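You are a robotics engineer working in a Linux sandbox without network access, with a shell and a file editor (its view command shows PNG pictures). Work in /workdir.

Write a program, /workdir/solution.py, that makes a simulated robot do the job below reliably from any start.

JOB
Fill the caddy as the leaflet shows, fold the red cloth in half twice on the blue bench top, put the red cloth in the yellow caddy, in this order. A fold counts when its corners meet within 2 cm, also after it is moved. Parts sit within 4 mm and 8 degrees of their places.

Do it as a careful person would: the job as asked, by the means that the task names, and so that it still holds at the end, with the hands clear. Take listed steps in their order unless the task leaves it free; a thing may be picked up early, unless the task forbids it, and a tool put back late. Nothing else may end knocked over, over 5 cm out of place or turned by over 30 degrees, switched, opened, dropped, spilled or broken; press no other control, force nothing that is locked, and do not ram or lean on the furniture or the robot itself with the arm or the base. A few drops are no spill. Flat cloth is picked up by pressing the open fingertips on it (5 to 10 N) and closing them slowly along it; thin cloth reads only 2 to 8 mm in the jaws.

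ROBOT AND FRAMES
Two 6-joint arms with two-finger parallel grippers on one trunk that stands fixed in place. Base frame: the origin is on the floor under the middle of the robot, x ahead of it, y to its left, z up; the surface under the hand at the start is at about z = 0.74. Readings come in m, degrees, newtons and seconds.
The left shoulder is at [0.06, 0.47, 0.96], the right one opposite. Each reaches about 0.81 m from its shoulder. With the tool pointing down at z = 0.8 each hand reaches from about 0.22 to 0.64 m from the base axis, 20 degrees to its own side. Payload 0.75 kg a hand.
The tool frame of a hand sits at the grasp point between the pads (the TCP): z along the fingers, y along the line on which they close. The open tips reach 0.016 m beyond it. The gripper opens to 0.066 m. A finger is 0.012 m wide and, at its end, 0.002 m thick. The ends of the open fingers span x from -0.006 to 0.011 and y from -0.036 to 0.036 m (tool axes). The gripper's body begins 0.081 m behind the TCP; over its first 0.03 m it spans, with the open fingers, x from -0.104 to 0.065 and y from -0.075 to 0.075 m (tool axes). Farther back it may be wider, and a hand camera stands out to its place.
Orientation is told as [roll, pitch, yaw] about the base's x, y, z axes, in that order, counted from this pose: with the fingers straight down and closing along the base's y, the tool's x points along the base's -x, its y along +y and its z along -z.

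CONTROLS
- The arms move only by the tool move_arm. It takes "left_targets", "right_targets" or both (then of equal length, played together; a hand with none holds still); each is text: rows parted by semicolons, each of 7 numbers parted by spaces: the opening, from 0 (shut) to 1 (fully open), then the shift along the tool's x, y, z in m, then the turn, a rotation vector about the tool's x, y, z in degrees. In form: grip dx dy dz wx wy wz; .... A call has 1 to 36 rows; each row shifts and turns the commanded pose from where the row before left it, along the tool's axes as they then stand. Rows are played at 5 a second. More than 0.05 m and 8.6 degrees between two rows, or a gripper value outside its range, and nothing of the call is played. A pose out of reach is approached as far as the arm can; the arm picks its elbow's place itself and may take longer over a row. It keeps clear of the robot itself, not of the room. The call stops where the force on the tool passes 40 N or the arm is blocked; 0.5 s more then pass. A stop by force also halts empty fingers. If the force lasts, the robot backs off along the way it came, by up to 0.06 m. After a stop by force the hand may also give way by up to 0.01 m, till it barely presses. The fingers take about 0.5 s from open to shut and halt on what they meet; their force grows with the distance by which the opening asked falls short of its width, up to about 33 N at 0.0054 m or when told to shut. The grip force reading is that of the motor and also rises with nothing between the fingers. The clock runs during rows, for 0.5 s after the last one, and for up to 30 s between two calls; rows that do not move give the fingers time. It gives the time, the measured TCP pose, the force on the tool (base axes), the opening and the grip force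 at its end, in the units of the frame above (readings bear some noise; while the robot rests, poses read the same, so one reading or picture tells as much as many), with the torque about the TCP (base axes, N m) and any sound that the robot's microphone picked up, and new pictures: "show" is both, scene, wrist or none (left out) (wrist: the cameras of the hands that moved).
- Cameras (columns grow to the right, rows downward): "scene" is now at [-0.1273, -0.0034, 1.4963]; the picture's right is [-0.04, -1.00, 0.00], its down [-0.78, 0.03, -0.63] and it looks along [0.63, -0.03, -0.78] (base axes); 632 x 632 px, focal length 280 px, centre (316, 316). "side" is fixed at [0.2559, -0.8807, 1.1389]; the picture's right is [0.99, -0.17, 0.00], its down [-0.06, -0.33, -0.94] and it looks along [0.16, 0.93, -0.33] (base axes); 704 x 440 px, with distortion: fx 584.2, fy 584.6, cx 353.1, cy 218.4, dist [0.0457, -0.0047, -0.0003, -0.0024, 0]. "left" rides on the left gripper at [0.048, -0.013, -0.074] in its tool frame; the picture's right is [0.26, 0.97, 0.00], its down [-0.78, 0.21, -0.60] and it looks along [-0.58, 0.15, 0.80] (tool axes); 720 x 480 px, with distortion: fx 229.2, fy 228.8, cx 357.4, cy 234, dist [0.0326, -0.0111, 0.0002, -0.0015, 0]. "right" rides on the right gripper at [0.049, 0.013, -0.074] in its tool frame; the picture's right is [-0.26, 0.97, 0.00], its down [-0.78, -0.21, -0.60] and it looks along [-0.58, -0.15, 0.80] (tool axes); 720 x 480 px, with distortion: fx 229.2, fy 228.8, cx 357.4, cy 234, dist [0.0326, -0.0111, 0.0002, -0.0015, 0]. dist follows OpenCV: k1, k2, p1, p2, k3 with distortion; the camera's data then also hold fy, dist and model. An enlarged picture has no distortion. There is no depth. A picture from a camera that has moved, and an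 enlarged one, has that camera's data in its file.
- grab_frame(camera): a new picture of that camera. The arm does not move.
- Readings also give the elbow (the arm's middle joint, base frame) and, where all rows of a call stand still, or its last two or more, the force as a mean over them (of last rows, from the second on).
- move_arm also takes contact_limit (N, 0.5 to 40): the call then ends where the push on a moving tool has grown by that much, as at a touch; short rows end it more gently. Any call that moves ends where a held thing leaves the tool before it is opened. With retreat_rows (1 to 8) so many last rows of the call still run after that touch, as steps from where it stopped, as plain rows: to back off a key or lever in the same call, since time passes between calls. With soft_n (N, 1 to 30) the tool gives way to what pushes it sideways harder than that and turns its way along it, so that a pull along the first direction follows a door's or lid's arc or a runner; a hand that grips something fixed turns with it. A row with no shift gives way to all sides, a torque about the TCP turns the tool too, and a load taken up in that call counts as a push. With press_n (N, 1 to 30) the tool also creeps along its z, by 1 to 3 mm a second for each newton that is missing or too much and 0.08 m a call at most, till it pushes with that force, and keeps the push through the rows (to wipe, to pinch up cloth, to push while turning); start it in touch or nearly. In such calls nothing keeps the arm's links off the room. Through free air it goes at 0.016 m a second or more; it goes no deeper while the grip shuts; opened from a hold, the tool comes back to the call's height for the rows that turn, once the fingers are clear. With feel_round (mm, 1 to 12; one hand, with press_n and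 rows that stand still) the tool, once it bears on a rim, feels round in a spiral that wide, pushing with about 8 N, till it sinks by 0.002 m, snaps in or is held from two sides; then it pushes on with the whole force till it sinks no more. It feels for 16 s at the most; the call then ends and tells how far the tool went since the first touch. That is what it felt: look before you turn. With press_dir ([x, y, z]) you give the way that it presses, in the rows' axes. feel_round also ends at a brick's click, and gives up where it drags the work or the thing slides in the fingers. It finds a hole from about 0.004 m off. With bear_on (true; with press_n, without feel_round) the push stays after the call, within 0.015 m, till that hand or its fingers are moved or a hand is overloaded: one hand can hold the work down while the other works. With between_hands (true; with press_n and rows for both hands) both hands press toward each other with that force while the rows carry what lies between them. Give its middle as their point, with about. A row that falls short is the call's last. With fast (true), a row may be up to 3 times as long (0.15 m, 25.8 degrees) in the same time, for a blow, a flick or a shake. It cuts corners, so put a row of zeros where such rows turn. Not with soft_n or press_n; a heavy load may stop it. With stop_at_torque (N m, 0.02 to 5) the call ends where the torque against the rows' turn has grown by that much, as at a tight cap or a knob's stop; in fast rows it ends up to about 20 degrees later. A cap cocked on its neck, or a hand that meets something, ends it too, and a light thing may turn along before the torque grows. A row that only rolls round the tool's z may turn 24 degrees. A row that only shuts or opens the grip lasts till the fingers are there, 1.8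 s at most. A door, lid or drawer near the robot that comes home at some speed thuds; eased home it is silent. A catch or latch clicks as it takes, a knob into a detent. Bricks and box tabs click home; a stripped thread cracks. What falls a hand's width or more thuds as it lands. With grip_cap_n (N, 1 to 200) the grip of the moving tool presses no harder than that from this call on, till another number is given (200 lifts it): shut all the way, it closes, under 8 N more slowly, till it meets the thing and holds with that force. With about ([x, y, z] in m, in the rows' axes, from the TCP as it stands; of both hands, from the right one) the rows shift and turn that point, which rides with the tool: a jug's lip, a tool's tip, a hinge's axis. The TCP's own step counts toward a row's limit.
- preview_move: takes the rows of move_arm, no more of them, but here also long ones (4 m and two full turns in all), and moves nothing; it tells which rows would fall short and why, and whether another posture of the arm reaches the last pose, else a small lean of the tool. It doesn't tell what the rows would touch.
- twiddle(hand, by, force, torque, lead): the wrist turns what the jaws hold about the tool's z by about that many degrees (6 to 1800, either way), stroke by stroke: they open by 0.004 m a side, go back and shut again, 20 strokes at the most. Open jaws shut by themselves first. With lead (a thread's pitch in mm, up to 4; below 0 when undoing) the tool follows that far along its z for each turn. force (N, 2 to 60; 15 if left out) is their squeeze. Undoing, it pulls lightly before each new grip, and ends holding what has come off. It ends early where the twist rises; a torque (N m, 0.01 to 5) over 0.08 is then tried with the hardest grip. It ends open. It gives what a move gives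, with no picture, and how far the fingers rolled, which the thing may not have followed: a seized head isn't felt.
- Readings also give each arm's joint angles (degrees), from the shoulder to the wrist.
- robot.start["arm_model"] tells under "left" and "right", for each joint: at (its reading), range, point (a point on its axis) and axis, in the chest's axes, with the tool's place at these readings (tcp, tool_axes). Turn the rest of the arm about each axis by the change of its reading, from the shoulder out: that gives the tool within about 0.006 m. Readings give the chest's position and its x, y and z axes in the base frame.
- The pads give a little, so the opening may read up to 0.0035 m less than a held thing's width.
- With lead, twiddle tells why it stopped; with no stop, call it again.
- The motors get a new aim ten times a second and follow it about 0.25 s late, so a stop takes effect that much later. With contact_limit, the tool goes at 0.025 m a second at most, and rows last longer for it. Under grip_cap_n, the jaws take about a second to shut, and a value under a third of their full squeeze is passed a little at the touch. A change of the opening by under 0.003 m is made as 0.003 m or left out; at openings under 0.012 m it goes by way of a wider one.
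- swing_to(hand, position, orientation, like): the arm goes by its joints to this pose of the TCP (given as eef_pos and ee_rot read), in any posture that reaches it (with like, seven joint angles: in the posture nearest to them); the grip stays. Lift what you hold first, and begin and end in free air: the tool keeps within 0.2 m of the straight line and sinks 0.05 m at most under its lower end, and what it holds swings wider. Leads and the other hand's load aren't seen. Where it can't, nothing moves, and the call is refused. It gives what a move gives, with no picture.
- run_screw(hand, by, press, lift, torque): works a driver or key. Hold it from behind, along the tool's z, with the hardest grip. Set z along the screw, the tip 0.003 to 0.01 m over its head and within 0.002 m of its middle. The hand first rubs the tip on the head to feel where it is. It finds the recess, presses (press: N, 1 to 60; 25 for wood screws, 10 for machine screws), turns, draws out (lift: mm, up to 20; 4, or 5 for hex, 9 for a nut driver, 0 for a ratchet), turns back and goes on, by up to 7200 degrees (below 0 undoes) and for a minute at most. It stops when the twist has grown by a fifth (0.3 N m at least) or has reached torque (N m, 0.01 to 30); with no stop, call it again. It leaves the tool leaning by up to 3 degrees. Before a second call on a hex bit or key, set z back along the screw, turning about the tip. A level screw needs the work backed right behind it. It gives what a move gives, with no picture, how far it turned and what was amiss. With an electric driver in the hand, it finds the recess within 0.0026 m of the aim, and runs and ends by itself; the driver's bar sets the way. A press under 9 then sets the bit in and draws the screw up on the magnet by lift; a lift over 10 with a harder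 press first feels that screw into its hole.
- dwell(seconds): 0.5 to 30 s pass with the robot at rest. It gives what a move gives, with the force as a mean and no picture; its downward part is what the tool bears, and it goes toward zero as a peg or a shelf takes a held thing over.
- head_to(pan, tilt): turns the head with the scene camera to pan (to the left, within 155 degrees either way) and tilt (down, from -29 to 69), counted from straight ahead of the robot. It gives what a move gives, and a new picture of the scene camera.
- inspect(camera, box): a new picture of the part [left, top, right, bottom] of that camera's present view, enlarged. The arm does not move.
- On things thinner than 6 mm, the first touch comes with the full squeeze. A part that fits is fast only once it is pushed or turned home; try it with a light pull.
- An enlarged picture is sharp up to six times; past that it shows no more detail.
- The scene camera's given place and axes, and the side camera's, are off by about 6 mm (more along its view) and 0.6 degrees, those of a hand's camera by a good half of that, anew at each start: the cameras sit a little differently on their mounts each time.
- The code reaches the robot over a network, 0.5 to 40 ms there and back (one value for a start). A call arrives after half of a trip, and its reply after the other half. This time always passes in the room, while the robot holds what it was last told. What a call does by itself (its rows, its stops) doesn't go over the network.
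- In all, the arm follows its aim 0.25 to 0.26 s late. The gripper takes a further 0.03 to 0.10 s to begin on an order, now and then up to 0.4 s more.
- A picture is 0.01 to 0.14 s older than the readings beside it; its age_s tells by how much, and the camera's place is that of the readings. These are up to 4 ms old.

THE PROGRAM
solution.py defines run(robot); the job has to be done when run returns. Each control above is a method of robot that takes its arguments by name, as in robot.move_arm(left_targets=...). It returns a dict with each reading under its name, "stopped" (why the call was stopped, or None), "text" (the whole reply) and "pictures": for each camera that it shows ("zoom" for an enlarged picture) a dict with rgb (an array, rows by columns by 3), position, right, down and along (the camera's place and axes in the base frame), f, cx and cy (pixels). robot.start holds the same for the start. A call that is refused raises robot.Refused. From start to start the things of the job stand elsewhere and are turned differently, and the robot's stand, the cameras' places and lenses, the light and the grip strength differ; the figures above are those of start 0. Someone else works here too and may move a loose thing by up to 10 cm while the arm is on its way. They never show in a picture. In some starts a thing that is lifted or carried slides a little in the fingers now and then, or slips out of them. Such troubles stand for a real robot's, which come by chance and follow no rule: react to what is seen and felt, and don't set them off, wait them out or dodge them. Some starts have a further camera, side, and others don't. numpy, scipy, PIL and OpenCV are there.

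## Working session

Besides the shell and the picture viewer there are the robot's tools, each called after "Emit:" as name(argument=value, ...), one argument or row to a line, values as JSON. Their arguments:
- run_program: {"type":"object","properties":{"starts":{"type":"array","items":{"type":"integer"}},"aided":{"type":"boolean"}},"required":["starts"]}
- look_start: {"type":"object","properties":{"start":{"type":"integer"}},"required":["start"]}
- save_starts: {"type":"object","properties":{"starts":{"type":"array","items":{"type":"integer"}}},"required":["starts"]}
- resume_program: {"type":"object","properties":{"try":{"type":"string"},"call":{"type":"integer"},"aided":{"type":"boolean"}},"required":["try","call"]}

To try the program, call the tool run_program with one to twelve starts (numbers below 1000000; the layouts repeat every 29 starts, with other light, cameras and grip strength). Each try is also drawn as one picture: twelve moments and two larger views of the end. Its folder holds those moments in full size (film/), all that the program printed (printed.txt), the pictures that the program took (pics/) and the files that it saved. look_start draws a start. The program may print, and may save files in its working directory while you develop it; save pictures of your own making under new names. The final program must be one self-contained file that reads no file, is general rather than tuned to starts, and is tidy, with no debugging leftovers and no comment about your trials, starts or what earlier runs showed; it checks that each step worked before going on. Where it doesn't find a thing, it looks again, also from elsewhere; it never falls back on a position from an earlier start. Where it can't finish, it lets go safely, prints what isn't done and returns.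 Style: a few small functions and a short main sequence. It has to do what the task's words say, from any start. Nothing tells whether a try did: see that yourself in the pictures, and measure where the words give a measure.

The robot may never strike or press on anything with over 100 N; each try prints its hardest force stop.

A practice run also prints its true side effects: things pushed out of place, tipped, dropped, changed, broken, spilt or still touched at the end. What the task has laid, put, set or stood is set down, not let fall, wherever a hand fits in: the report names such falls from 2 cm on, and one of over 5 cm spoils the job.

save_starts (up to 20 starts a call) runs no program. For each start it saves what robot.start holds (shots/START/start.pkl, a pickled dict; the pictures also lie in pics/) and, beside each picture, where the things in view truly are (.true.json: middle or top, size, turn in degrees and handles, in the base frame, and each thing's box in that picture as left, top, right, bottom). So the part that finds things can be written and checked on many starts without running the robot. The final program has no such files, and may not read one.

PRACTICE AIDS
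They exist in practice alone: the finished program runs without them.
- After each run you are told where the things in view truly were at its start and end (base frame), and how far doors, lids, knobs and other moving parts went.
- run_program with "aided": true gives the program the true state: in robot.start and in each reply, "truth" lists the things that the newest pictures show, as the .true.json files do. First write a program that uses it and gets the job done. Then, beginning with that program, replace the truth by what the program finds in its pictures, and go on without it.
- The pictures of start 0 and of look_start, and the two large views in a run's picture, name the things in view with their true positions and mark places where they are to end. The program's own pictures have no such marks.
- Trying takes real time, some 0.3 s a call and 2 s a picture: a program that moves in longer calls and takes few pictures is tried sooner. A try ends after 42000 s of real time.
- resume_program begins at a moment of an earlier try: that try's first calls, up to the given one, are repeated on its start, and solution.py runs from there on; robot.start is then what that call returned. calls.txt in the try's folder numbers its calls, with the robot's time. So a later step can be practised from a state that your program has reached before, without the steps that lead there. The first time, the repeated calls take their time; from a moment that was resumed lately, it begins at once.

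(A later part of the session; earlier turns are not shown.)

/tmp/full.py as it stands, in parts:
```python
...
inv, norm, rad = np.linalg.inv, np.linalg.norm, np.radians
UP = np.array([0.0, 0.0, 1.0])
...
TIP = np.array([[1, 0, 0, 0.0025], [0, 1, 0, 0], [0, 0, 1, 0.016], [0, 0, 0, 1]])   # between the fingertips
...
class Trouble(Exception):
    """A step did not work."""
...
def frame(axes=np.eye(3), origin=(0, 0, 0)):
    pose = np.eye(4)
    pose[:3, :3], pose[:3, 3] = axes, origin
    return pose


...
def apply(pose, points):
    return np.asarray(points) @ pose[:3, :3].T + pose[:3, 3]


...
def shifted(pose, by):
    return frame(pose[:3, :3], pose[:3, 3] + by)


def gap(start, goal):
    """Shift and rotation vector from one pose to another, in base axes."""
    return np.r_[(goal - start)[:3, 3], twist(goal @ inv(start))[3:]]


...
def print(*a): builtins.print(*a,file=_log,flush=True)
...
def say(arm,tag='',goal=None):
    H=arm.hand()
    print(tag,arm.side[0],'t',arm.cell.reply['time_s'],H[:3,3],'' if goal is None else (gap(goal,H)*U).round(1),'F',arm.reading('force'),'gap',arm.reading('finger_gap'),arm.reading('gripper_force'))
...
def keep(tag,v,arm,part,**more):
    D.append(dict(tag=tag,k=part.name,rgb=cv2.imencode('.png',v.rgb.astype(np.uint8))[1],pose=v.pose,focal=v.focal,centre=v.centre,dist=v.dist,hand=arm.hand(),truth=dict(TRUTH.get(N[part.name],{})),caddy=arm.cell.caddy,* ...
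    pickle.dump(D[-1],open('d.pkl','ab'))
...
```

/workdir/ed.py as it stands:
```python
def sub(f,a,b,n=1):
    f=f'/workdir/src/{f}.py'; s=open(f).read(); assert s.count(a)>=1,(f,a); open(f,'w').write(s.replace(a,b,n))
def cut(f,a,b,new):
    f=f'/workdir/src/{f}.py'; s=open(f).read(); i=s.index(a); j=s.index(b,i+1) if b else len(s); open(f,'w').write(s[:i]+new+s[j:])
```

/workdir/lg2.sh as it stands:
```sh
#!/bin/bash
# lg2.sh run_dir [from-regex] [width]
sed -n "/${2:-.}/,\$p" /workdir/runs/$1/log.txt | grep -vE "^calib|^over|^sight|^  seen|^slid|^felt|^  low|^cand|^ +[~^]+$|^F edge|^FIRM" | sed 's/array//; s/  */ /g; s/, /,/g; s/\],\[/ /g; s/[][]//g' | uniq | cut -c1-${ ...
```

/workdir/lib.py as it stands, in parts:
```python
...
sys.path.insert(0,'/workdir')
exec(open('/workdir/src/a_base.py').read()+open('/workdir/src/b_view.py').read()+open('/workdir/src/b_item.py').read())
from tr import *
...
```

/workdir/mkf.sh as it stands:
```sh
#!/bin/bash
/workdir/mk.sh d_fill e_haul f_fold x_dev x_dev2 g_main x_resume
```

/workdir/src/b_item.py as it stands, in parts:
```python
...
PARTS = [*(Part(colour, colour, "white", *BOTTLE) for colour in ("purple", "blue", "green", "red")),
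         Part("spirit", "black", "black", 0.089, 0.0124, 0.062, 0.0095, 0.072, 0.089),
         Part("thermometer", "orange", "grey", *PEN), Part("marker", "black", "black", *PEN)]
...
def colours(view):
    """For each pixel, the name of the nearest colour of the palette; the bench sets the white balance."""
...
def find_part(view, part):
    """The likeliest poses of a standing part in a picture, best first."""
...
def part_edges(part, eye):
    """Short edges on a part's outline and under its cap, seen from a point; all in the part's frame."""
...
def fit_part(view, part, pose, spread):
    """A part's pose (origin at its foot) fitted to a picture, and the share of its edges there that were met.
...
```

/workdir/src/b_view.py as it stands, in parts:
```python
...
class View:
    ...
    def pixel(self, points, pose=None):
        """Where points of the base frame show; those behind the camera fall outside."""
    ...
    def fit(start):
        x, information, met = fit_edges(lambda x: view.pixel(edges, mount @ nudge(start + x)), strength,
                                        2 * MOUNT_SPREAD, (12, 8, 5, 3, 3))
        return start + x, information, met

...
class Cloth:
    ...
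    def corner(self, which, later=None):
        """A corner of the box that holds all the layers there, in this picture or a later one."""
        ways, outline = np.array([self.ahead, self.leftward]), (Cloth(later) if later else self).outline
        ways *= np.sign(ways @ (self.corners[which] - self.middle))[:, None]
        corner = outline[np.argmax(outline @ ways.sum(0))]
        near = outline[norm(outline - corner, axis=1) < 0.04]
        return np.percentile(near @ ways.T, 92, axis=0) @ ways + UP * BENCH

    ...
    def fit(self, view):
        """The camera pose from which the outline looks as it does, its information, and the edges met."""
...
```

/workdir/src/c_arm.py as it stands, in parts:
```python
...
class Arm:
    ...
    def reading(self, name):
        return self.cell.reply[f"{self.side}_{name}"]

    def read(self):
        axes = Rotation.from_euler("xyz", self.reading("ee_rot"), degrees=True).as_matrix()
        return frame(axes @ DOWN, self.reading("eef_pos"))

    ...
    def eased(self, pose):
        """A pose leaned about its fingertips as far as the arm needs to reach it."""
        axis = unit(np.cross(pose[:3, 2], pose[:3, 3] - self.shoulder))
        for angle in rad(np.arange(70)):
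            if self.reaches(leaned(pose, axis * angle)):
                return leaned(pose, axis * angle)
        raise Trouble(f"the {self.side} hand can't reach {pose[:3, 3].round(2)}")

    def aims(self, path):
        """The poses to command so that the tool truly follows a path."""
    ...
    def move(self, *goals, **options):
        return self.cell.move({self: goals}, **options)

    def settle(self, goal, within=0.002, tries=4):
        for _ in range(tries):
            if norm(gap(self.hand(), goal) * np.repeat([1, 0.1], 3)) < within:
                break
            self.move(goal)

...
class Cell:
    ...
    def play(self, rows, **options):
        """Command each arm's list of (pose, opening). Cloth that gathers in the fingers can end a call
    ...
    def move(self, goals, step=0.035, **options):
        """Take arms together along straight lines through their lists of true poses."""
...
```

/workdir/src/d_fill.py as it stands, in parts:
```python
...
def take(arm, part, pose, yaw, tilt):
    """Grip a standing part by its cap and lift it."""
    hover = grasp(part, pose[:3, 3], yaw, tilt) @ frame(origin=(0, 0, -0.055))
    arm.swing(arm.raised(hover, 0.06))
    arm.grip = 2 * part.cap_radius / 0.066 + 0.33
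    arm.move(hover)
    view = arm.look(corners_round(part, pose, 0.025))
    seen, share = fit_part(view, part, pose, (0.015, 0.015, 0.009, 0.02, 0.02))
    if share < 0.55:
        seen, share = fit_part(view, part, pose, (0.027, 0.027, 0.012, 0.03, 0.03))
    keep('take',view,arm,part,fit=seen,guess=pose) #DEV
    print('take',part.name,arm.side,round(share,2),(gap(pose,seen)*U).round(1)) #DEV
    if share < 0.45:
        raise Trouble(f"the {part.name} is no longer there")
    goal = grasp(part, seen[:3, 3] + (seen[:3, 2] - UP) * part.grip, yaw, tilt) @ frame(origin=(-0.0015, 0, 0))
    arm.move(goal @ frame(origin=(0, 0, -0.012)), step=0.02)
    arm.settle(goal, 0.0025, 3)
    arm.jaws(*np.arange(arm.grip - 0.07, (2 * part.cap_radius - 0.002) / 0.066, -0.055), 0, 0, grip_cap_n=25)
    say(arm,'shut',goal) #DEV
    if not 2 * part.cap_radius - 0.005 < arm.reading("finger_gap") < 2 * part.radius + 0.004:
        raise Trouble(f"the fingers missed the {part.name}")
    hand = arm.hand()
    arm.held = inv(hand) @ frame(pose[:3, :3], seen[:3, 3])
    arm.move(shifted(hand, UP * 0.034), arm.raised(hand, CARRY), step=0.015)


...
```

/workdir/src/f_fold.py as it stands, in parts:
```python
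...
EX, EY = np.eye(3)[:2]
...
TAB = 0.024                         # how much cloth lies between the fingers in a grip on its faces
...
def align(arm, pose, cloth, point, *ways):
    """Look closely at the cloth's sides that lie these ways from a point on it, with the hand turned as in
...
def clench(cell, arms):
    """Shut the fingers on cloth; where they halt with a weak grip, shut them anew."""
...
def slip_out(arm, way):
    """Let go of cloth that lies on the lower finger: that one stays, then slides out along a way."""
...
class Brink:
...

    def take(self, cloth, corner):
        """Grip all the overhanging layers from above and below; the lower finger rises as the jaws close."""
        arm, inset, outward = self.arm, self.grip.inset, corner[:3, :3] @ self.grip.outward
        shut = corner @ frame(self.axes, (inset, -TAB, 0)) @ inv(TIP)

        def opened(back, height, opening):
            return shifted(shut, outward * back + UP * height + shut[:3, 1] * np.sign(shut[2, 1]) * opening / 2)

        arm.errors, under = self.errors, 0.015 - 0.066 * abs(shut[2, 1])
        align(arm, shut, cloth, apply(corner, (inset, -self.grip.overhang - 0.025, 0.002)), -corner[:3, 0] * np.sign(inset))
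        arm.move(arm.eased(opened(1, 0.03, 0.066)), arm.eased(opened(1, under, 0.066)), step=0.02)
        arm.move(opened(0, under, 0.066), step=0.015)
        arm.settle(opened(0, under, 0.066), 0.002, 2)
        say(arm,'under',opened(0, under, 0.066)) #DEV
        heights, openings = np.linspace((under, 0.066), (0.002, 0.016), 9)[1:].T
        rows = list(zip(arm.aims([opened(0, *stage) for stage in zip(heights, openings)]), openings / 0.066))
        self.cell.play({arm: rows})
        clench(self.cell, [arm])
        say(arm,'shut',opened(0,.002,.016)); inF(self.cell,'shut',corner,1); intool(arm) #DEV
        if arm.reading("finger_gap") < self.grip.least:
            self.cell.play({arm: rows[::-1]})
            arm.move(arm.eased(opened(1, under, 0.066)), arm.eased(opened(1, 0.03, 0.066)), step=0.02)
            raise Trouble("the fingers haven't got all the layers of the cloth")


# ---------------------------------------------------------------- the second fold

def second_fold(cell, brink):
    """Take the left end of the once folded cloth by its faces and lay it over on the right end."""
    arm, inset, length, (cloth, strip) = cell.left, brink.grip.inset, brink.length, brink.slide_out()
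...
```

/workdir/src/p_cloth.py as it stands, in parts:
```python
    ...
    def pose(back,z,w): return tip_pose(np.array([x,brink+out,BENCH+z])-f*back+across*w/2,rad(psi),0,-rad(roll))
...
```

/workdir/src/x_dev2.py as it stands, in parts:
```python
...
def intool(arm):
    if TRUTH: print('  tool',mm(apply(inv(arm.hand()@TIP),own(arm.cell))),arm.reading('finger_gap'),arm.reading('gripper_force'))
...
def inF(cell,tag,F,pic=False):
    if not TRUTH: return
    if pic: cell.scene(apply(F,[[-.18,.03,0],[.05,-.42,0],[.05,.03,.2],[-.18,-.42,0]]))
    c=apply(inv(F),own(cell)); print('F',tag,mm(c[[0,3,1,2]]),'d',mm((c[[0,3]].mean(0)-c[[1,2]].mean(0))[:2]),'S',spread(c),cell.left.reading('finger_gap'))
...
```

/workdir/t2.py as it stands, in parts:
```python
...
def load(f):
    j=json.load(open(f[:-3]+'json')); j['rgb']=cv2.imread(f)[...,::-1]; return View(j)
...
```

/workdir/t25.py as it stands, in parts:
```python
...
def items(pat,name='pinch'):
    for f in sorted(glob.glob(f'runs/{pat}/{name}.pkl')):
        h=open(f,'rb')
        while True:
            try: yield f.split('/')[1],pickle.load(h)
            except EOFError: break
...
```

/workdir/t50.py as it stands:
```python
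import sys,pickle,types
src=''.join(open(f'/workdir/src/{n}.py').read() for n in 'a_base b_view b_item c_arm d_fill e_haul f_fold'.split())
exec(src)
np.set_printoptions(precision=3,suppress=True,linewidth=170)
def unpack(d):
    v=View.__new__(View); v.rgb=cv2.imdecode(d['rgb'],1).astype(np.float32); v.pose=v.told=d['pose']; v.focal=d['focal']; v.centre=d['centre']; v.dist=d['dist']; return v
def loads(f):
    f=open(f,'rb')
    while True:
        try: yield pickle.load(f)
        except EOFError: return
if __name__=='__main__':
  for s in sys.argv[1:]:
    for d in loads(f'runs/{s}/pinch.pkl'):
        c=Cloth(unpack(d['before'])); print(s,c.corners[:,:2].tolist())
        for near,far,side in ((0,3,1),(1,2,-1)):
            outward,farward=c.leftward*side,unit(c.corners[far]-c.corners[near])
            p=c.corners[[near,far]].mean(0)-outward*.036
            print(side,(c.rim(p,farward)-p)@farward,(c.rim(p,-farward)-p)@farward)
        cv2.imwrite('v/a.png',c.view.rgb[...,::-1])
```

View /workdir/v/a.png

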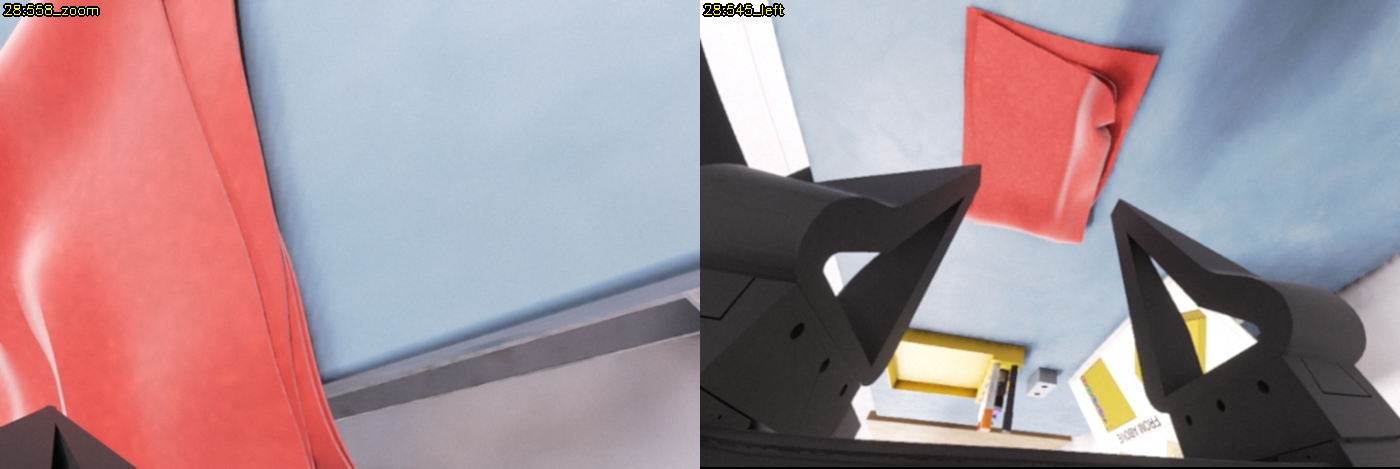

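```bash
cd /workdir && export PYTHONPATH=/workdir && python3 - <<'E'
from ed import *
cut('f_fold','    def take(self, cloth, corner):','# ---------------------------------------------------------------- the second fold','''    def take(self, cloth, corner):
        """Grip all the overhanging layers from above and below. The lower finger rises as the jaws close,
        and keeps off the bench while it could catch under its top."""
        arm, inset, outward = self.arm, self.grip.inset, corner[:3, :3] @ self.grip.outward
        shut = corner @ frame(self.axes, (inset, -TAB, 0)) @ inv(TIP)

        def opened(back, height, opening):
            lower = outward * back + UP * height + EY * np.clip(-0.006 - height / 2, 0, 0.008)
            return shifted(shut, lower + shut[:3, 1] * np.sign(shut[2, 1]) * opening / 2)

        arm.errors, under = self.errors, 0.015 - 0.066 * abs(shut[2, 1])
        align(arm, shut, cloth, apply(corner, (inset, -self.grip.overhang - 0.025, 0.002)), -corner[:3, 0] * np.sign(inset))
        arm.move(arm.eased(opened(1, 0.03, 0.066)), arm.eased(opened(1, under, 0.066)), step=0.02)
        try:
            arm.move(opened(0, under, 0.066), step=0.015)
            arm.settle(opened(0, under, 0.066), 0.002, 2)
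            say(arm,'under',opened(0, under, 0.066)) #DEV
            stages = np.linspace((under, 0.066), (0.002, 0.016), 9)[1:]
            self.cell.play({arm: list(zip(arm.aims([opened(0, *stage) for stage in stages]), stages[:, 1] / 0.066))})
            clench(self.cell, [arm])
            say(arm,'shut',opened(0,.002,.016)); inF(self.cell,'shut',corner,1); intool(arm) #DEV
            if arm.reading("finger_gap") < self.grip.least:
                raise Trouble("the fingers haven't got all the layers of the cloth")
        except Trouble:
            slip_out(arm, EY)
            raise


''')
E
./lg2.sh 103_start10 'loc thermometer' 170 | head -24; grep -A3 "^loc thermometer" runs/103_start10/log.txt | head -0; grep "^cand thermo" runs/103_start10/log.txt | head -8
```

```text
loc thermometer 0.604 0.001 0.742 (( 5. ,2.6,-2.2),-177,0)
plan right  0.456 -0.109 0.745 44. 40. 80.
take thermometer right 0.78 -6.4 -4.8 4.2 -0.2 -0.1 -0. 
shut r t 232.7  0.598 -0.003 0.862 -0.1 -0.3 0.1 0.1 0.2 0.2 F 2.3,1.6,0.2 gap 0.0144 23.7
held 1 0.9 0.83  0.5 0.7 -0.2 0.3 -0.6 -0.  -0.9 -0.1 -1.1 -0.6 0.9 -0.  foot 80. -0.5 83.1 cap  2. 0.3 -0. 
held 0 0.91 0.86  0.1 0.1 0. 0.1 -0.1 0.  -1.9 -1.1 -0.8 -1. 1.7 0.  foot 79.9 -0.5 83.1 cap  2. 0.3 -0.1
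stood thermometer ((-2. ,-3. ,-0.5),144,0)
loc thermometer  0.466 -0.105 0.739 (( 7.6,1. ,-5. ),144,0)
plan right  0.567 -0.281 0.745  0. 40. 0.
take thermometer right 0.27  7.5 26.5 -1.4 0.9 -0.9 0. 
the thermometer is no longer there; trying again
loc thermometer  0.465 -0.105 0.74  (( 7.4,1.1,-4.8),144,0)
plan right  0.567 -0.281 0.745  0. 40. 0.
take thermometer right 0.24  8.1 26.7 1.6 1.4 -0.8 0. 
the thermometer is no longer there; trying again
loc thermometer  0.466 -0.105 0.74  (( 7.5,1. ,-4.9),144,0)
plan right  0.567 -0.281 0.745  0. 40. 0.
take thermometer right 0.24  5.7 27.2 -4.3 0.9 0.3 -0. 
the thermometer is no longer there; trying again
loc thermometer  0.465 -0.105 0.74  (( 7. ,1.1,-4.3),144,0)
plan right  0.567 -0.281 0.745  0. 40. 0.
take thermometer right 0.27 16.9 33.1 4.3 1.6 -0.3 0. 
the thermometer is no longer there; trying again
loc thermometer  0.466 -0.105 0.74  (( 7.5,1. ,-4.9),144,0)
cand thermometer 0.003 0.78 [0.604 0.001 0.742] [-0.001  0.001]
cand thermometer 0.003 0.86 [ 0.466 -0.105  0.739] [-0.002  0.001]
cand thermometer 0.003 0.85 [ 0.466 -0.105  0.74 ] [-0.002  0.001]
cand thermometer 0.003 0.85 [ 0.466 -0.105  0.74 ] [-0.002  0.001]
cand thermometer 0.003 0.85 [ 0.465 -0.105  0.74 ] [-0.001 -0.   ]
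cand thermometer 0.003 0.84 [ 0.466 -0.105  0.74 ] [-0.002  0.001]
cand thermometer 0.003 0.85 [ 0.466 -0.105  0.74 ] [-0.002  0.001]
```

```bash
cd /workdir && cat > t55.py <<'E'
from t50 import *
D=[d for d in loads('runs/103_start10/d.pkl') if d['k']=='thermometer' and d['tag']=='take']
part=PARTS[5]; ims=[]
for d in D[1:3]:
    v=unpack(d); im=v.rgb[...,::-1].astype(np.uint8).copy()
    for P,c in ((d['guess'],(0,255,0)),(d['fit'],(0,0,255))):
        e=part_edges(part,apply(inv(P),v.pose[:3,3]))
        for p in v.pixel(apply(P,e[0])): cv2.circle(im,tuple(np.int32(p)),1,c,-1)
    ims.append(im); print(d['guess'][:3,3],d['hand'][:3,3],v.pose[:3,3],d['truth']['centre'])
cv2.imwrite('v/a.png',np.hstack(ims))
E
python3 t55.py
```

```text
[ 0.466 -0.105  0.739] [ 0.465 -0.103  0.906] [ 0.419 -0.124  0.981] [0.457, -0.107, 0.807]
[ 0.465 -0.105  0.74 ] [ 0.465 -0.105  0.909] [ 0.419 -0.125  0.983] [0.457, -0.107, 0.807]
```

View /workdir/v/a.png

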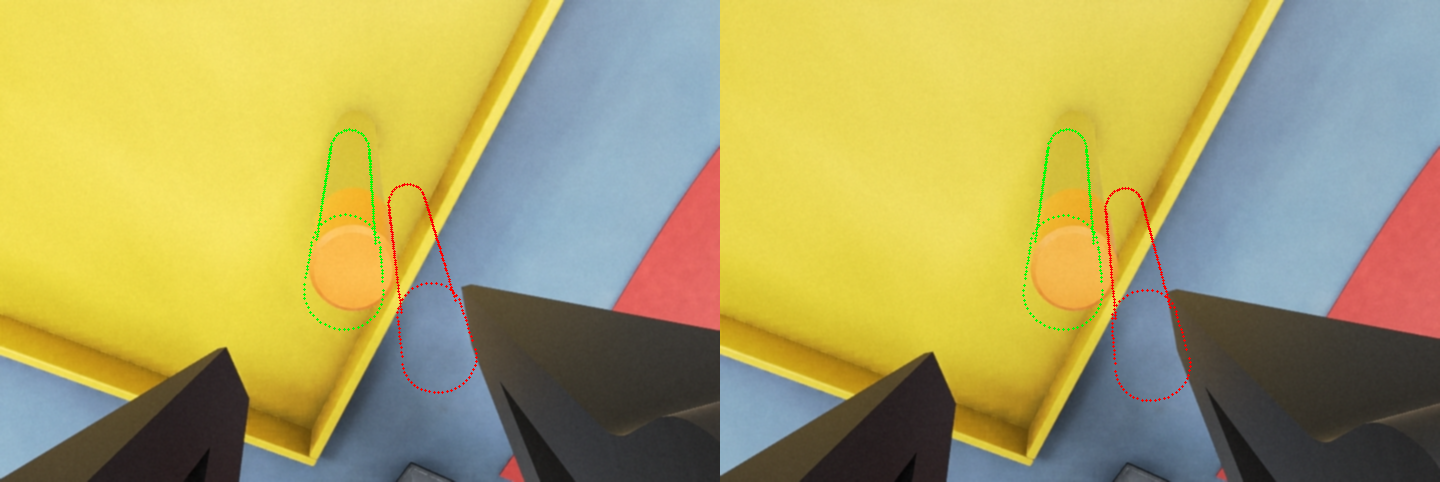

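```bash
cd /workdir && cat > t56.py <<'E'
from t50 import *
import glob
from multiprocessing import Pool
P={p.name:p for p in PARTS}
cases=[]
for f in sorted(glob.glob('runs/09*/d.pkl')+glob.glob('runs/10*/d.pkl')+glob.glob('runs/08[5-9]*/d.pkl')):
    sh=[float(l.split()[3]) for l in open(f.replace('d.pkl','log.txt')) if l.startswith('take ')]
    if not sh or min(sh)>=0.66: continue
    T=[d for d in loads(f) if d['tag']=='take']
    if len(T)==len(sh): cases+=[(f.split('/')[1],s,d) for s,d in zip(sh,T) if s<0.66]
pickle.dump(cases,open('takes.pkl','wb'))
print([(n[:3]+':'+n[9:],s,d['k'][:3]) for n,s,d in cases])
E
python3 t56.py; nproc; cat runs/{09,10}*/log.txt | grep "^take " | awk '{print $2,$4}' | python3 -c "
import sys,numpy as np,collections
D=collections.defaultdict(list)
for l in sys.stdin: D[l.split()[0]].append(float(l.split()[1]))
for k,v in D.items(): print(k,len(v),np.percentile(v,[0,2,10,50]))"
```

```text
[('088:64', 0.56, 'the'), ('088:64', 0.28, 'mar'), ('088:64', 0.26, 'mar'), ('088:64', 0.21, 'mar'), ('088:64', 0.24, 'mar'), ('088:64', 0.28, 'mar'), ('088:64', 0.27, 'mar'), ('088:64', 0.27, 'mar'), ('094:64', 0.56, 'the'), ('094:66', 0.57, 'the'), ('094:71', 0.63, 'the'), ('096:111', 0.64, 'the'), ('096:97', 0.65, 'the'), ('097:116', 0.45, 'mar'), ('097:122', 0.63, 'the'), ('103:10', 0.27, 'the'), ('103:10', 0.24, 'the'), ('103:10', 0.24, 'the'), ('103:10', 0.27, 'the'), ('103:10', 0.25, 'the'), ('103:10', 0.26, 'the'), ('103:26', 0.64, 'the'), ('103:5', 0.64, 'spi')]
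2
purple 51 [0.9  0.93 0.95 0.97]
blue 51 [0.9  0.93 0.93 0.96]
green 52 [0.85 0.93 0.94 0.96]
red 58 [0.88   0.9114 0.93   0.96  ]
spirit 54 [0.64   0.6618 0.7    0.755 ]
thermometer 93 [0.24   0.2484 0.632  0.76  ]
marker 68 [0.45 0.66 0.67 0.71]
```

```bash
cd /workdir && cat > t57.py <<'E'
from t50 import *
import time
P={p.name:p for p in PARTS}
ims=[]
for i,(n,s,d) in enumerate(pickle.load(open('takes.pkl','rb'))):
    if i in (3,4,5,6,7,18,19): continue
    v=unpack(d); part=P[d['k']]; im=v.rgb[...,::-1].astype(np.uint8).copy(); t=time.time()
    fits=[fit_part(v,part,g,(0.004,0.004,0.008,0.02,0.02)) for g in find_part(v,part) if norm((g-d['guess'])[:2,3])<0.04]
    F,sh=max(fits,key=lambda f:f[1]) if fits else (d['guess'],0)
    print(n,d['k'],s,len(fits),round(sh,2),((F-d['fit'])[:3,3]*1e3).round(),((F-d['guess'])[:3,3]*1e3).round(),round(time.time()-t,1))
    for Q,c in ((F,(0,255,0)),(d['fit'],(0,0,255))):
        e=part_edges(part,apply(inv(Q),v.pose[:3,3]))
        for p in v.pixel(apply(Q,e[0])): cv2.circle(im,tuple(np.int32(p)),1,c,-1)
    ims.append(cv2.resize(im,(390,260),interpolation=cv2.INTER_AREA))
cv2.imwrite('v/a.png',np.vstack([np.hstack(ims[i:i+4]) for i in range(0,16,4)]))
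E
python3 t57.py
```

```text
088_start64 thermometer 0.56 2 0.52 [-1. -1. -0.] [-11.   7.   2.] 0.7
088_start64 marker 0.28 2 0.66 [-24.   1.   9.] [-22.  12.   2.] 0.7
088_start64 marker 0.26 2 0.66 [-26.  -0.  -3.] [-23.  13.   3.] 0.6
094_start64 thermometer 0.56 2 0.52 [1. 0. 1.] [-15.   8.   4.] 0.7
094_start66 thermometer 0.57 3 0.6 [ 36. -20. -10.] [ 28. -20.  -7.] 0.8
094_start71 thermometer 0.63 2 0.54 [13. -8. -4.] [13. 10.  5.] 0.6
096_start111 thermometer 0.64 2 0.59 [-0. -0. -1.] [-2. -6.  4.] 0.7
096_start97 thermometer 0.65 1 0.65 [-0.  0.  0.] [ 0. -0.  0.] 0.4
097_start116 marker 0.45 2 0.71 [-20.  10.  12.] [-10.  11.   6.] 0.7
097_start122 thermometer 0.63 2 0.57 [-1. -1.  1.] [-6. -0.  5.] 0.6
103_start10 thermometer 0.27 1 0.61 [-15. -28.  11.] [-8. -2.  9.] 0.4
103_start10 thermometer 0.24 1 0.61 [-16. -28.   8.] [-8. -1.  9.] 0.4
103_start10 thermometer 0.24 1 0.6 [-14. -29.  13.] [-8. -1.  9.] 0.4
103_start10 thermometer 0.26 1 0.61 [-14. -27.   9.] [-8. -2. 10.] 0.4
103_start26 thermometer 0.64 2 0.38 [ 5.  4. -3.] [ 3. -2.  2.] 0.6
103_start5 spirit 0.64 1 0.67 [-0.  1.  1.] [-1.  2. -0.] 0.5
```

View /workdir/v/a.png

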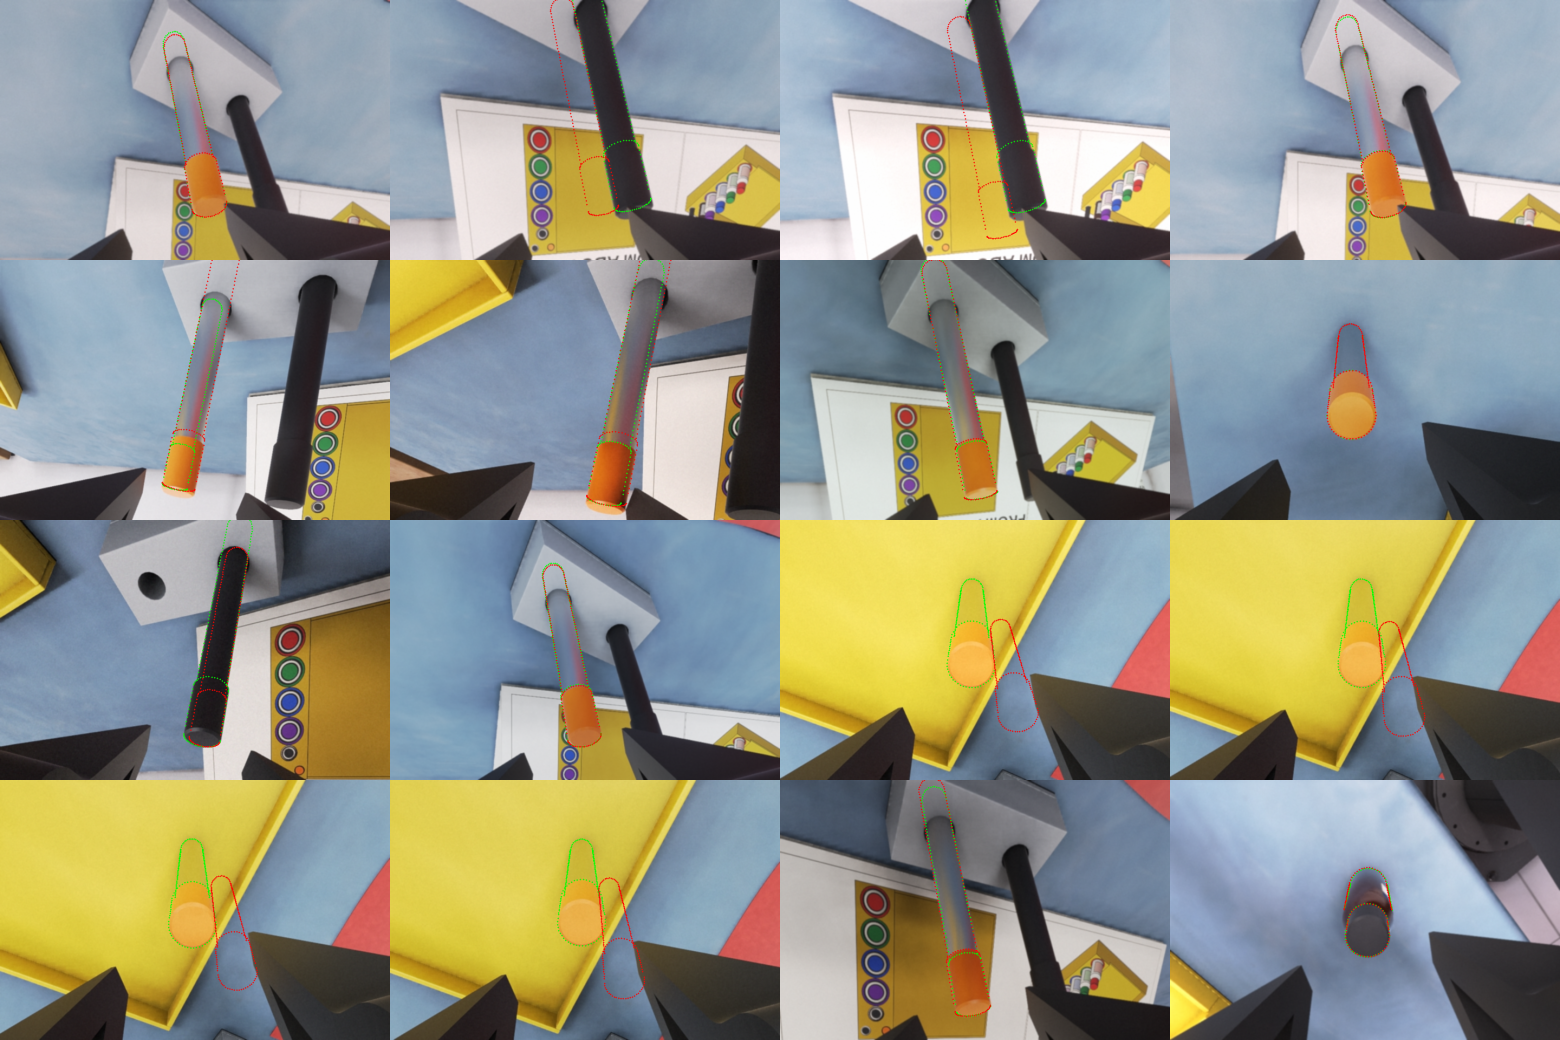

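```bash
cd /workdir && export PYTHONPATH=/workdir && python3 - <<'E'
from ed import *
sub('d_fill',"""    seen, share = fit_part(view, part, pose, (0.015, 0.015, 0.009, 0.02, 0.02))
    if share < 0.55:
        seen, share = fit_part(view, part, pose, (0.027, 0.027, 0.012, 0.03, 0.03))
    keep('take',view,arm,part,fit=seen,guess=pose) #DEV
    print('take',part.name,arm.side,round(share,2),(gap(pose,seen)*U).round(1)) #DEV
    if share < 0.45:
        raise Trouble(f"the {part.name} is no longer there")
""","""    seen, share = fit_near(view, part, pose)
    keep('take',view,arm,part,fit=seen,guess=pose) #DEV
    print('take',part.name,arm.side,round(share,2),(gap(pose,seen)*U).round(1)) #DEV
    if share < 0.45:
        raise Trouble(f"the {part.name} is no longer there")
""")
s=open('/workdir/src/b_item.py').read().rstrip('\n')+'''


def fit_near(view, part, pose):
    """The same for a standing part near a pose; where its edges are faint, the search starts from its colours."""
    fits = [fit_part(view, part, pose, (0.015, 0.015, 0.009, 0.02, 0.02))]
    if fits[0][1] < 0.55:
        fits.append(fit_part(view, part, pose, (0.027, 0.027, 0.012, 0.03, 0.03)))
        seeded = [fit_part(view, part, guess, (0.004, 0.004, 0.008, 0.02, 0.02)) for guess in find_part(view, part)]
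        fits += [fit for fit in seeded if norm((fit[0] - pose)[:2, 3]) < 0.03]
    return max(fits, key=lambda fit: fit[1])


'''
open('/workdir/src/b_item.py','w').write(s)
E
./mkf.sh
```

```text
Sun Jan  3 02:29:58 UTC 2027
```

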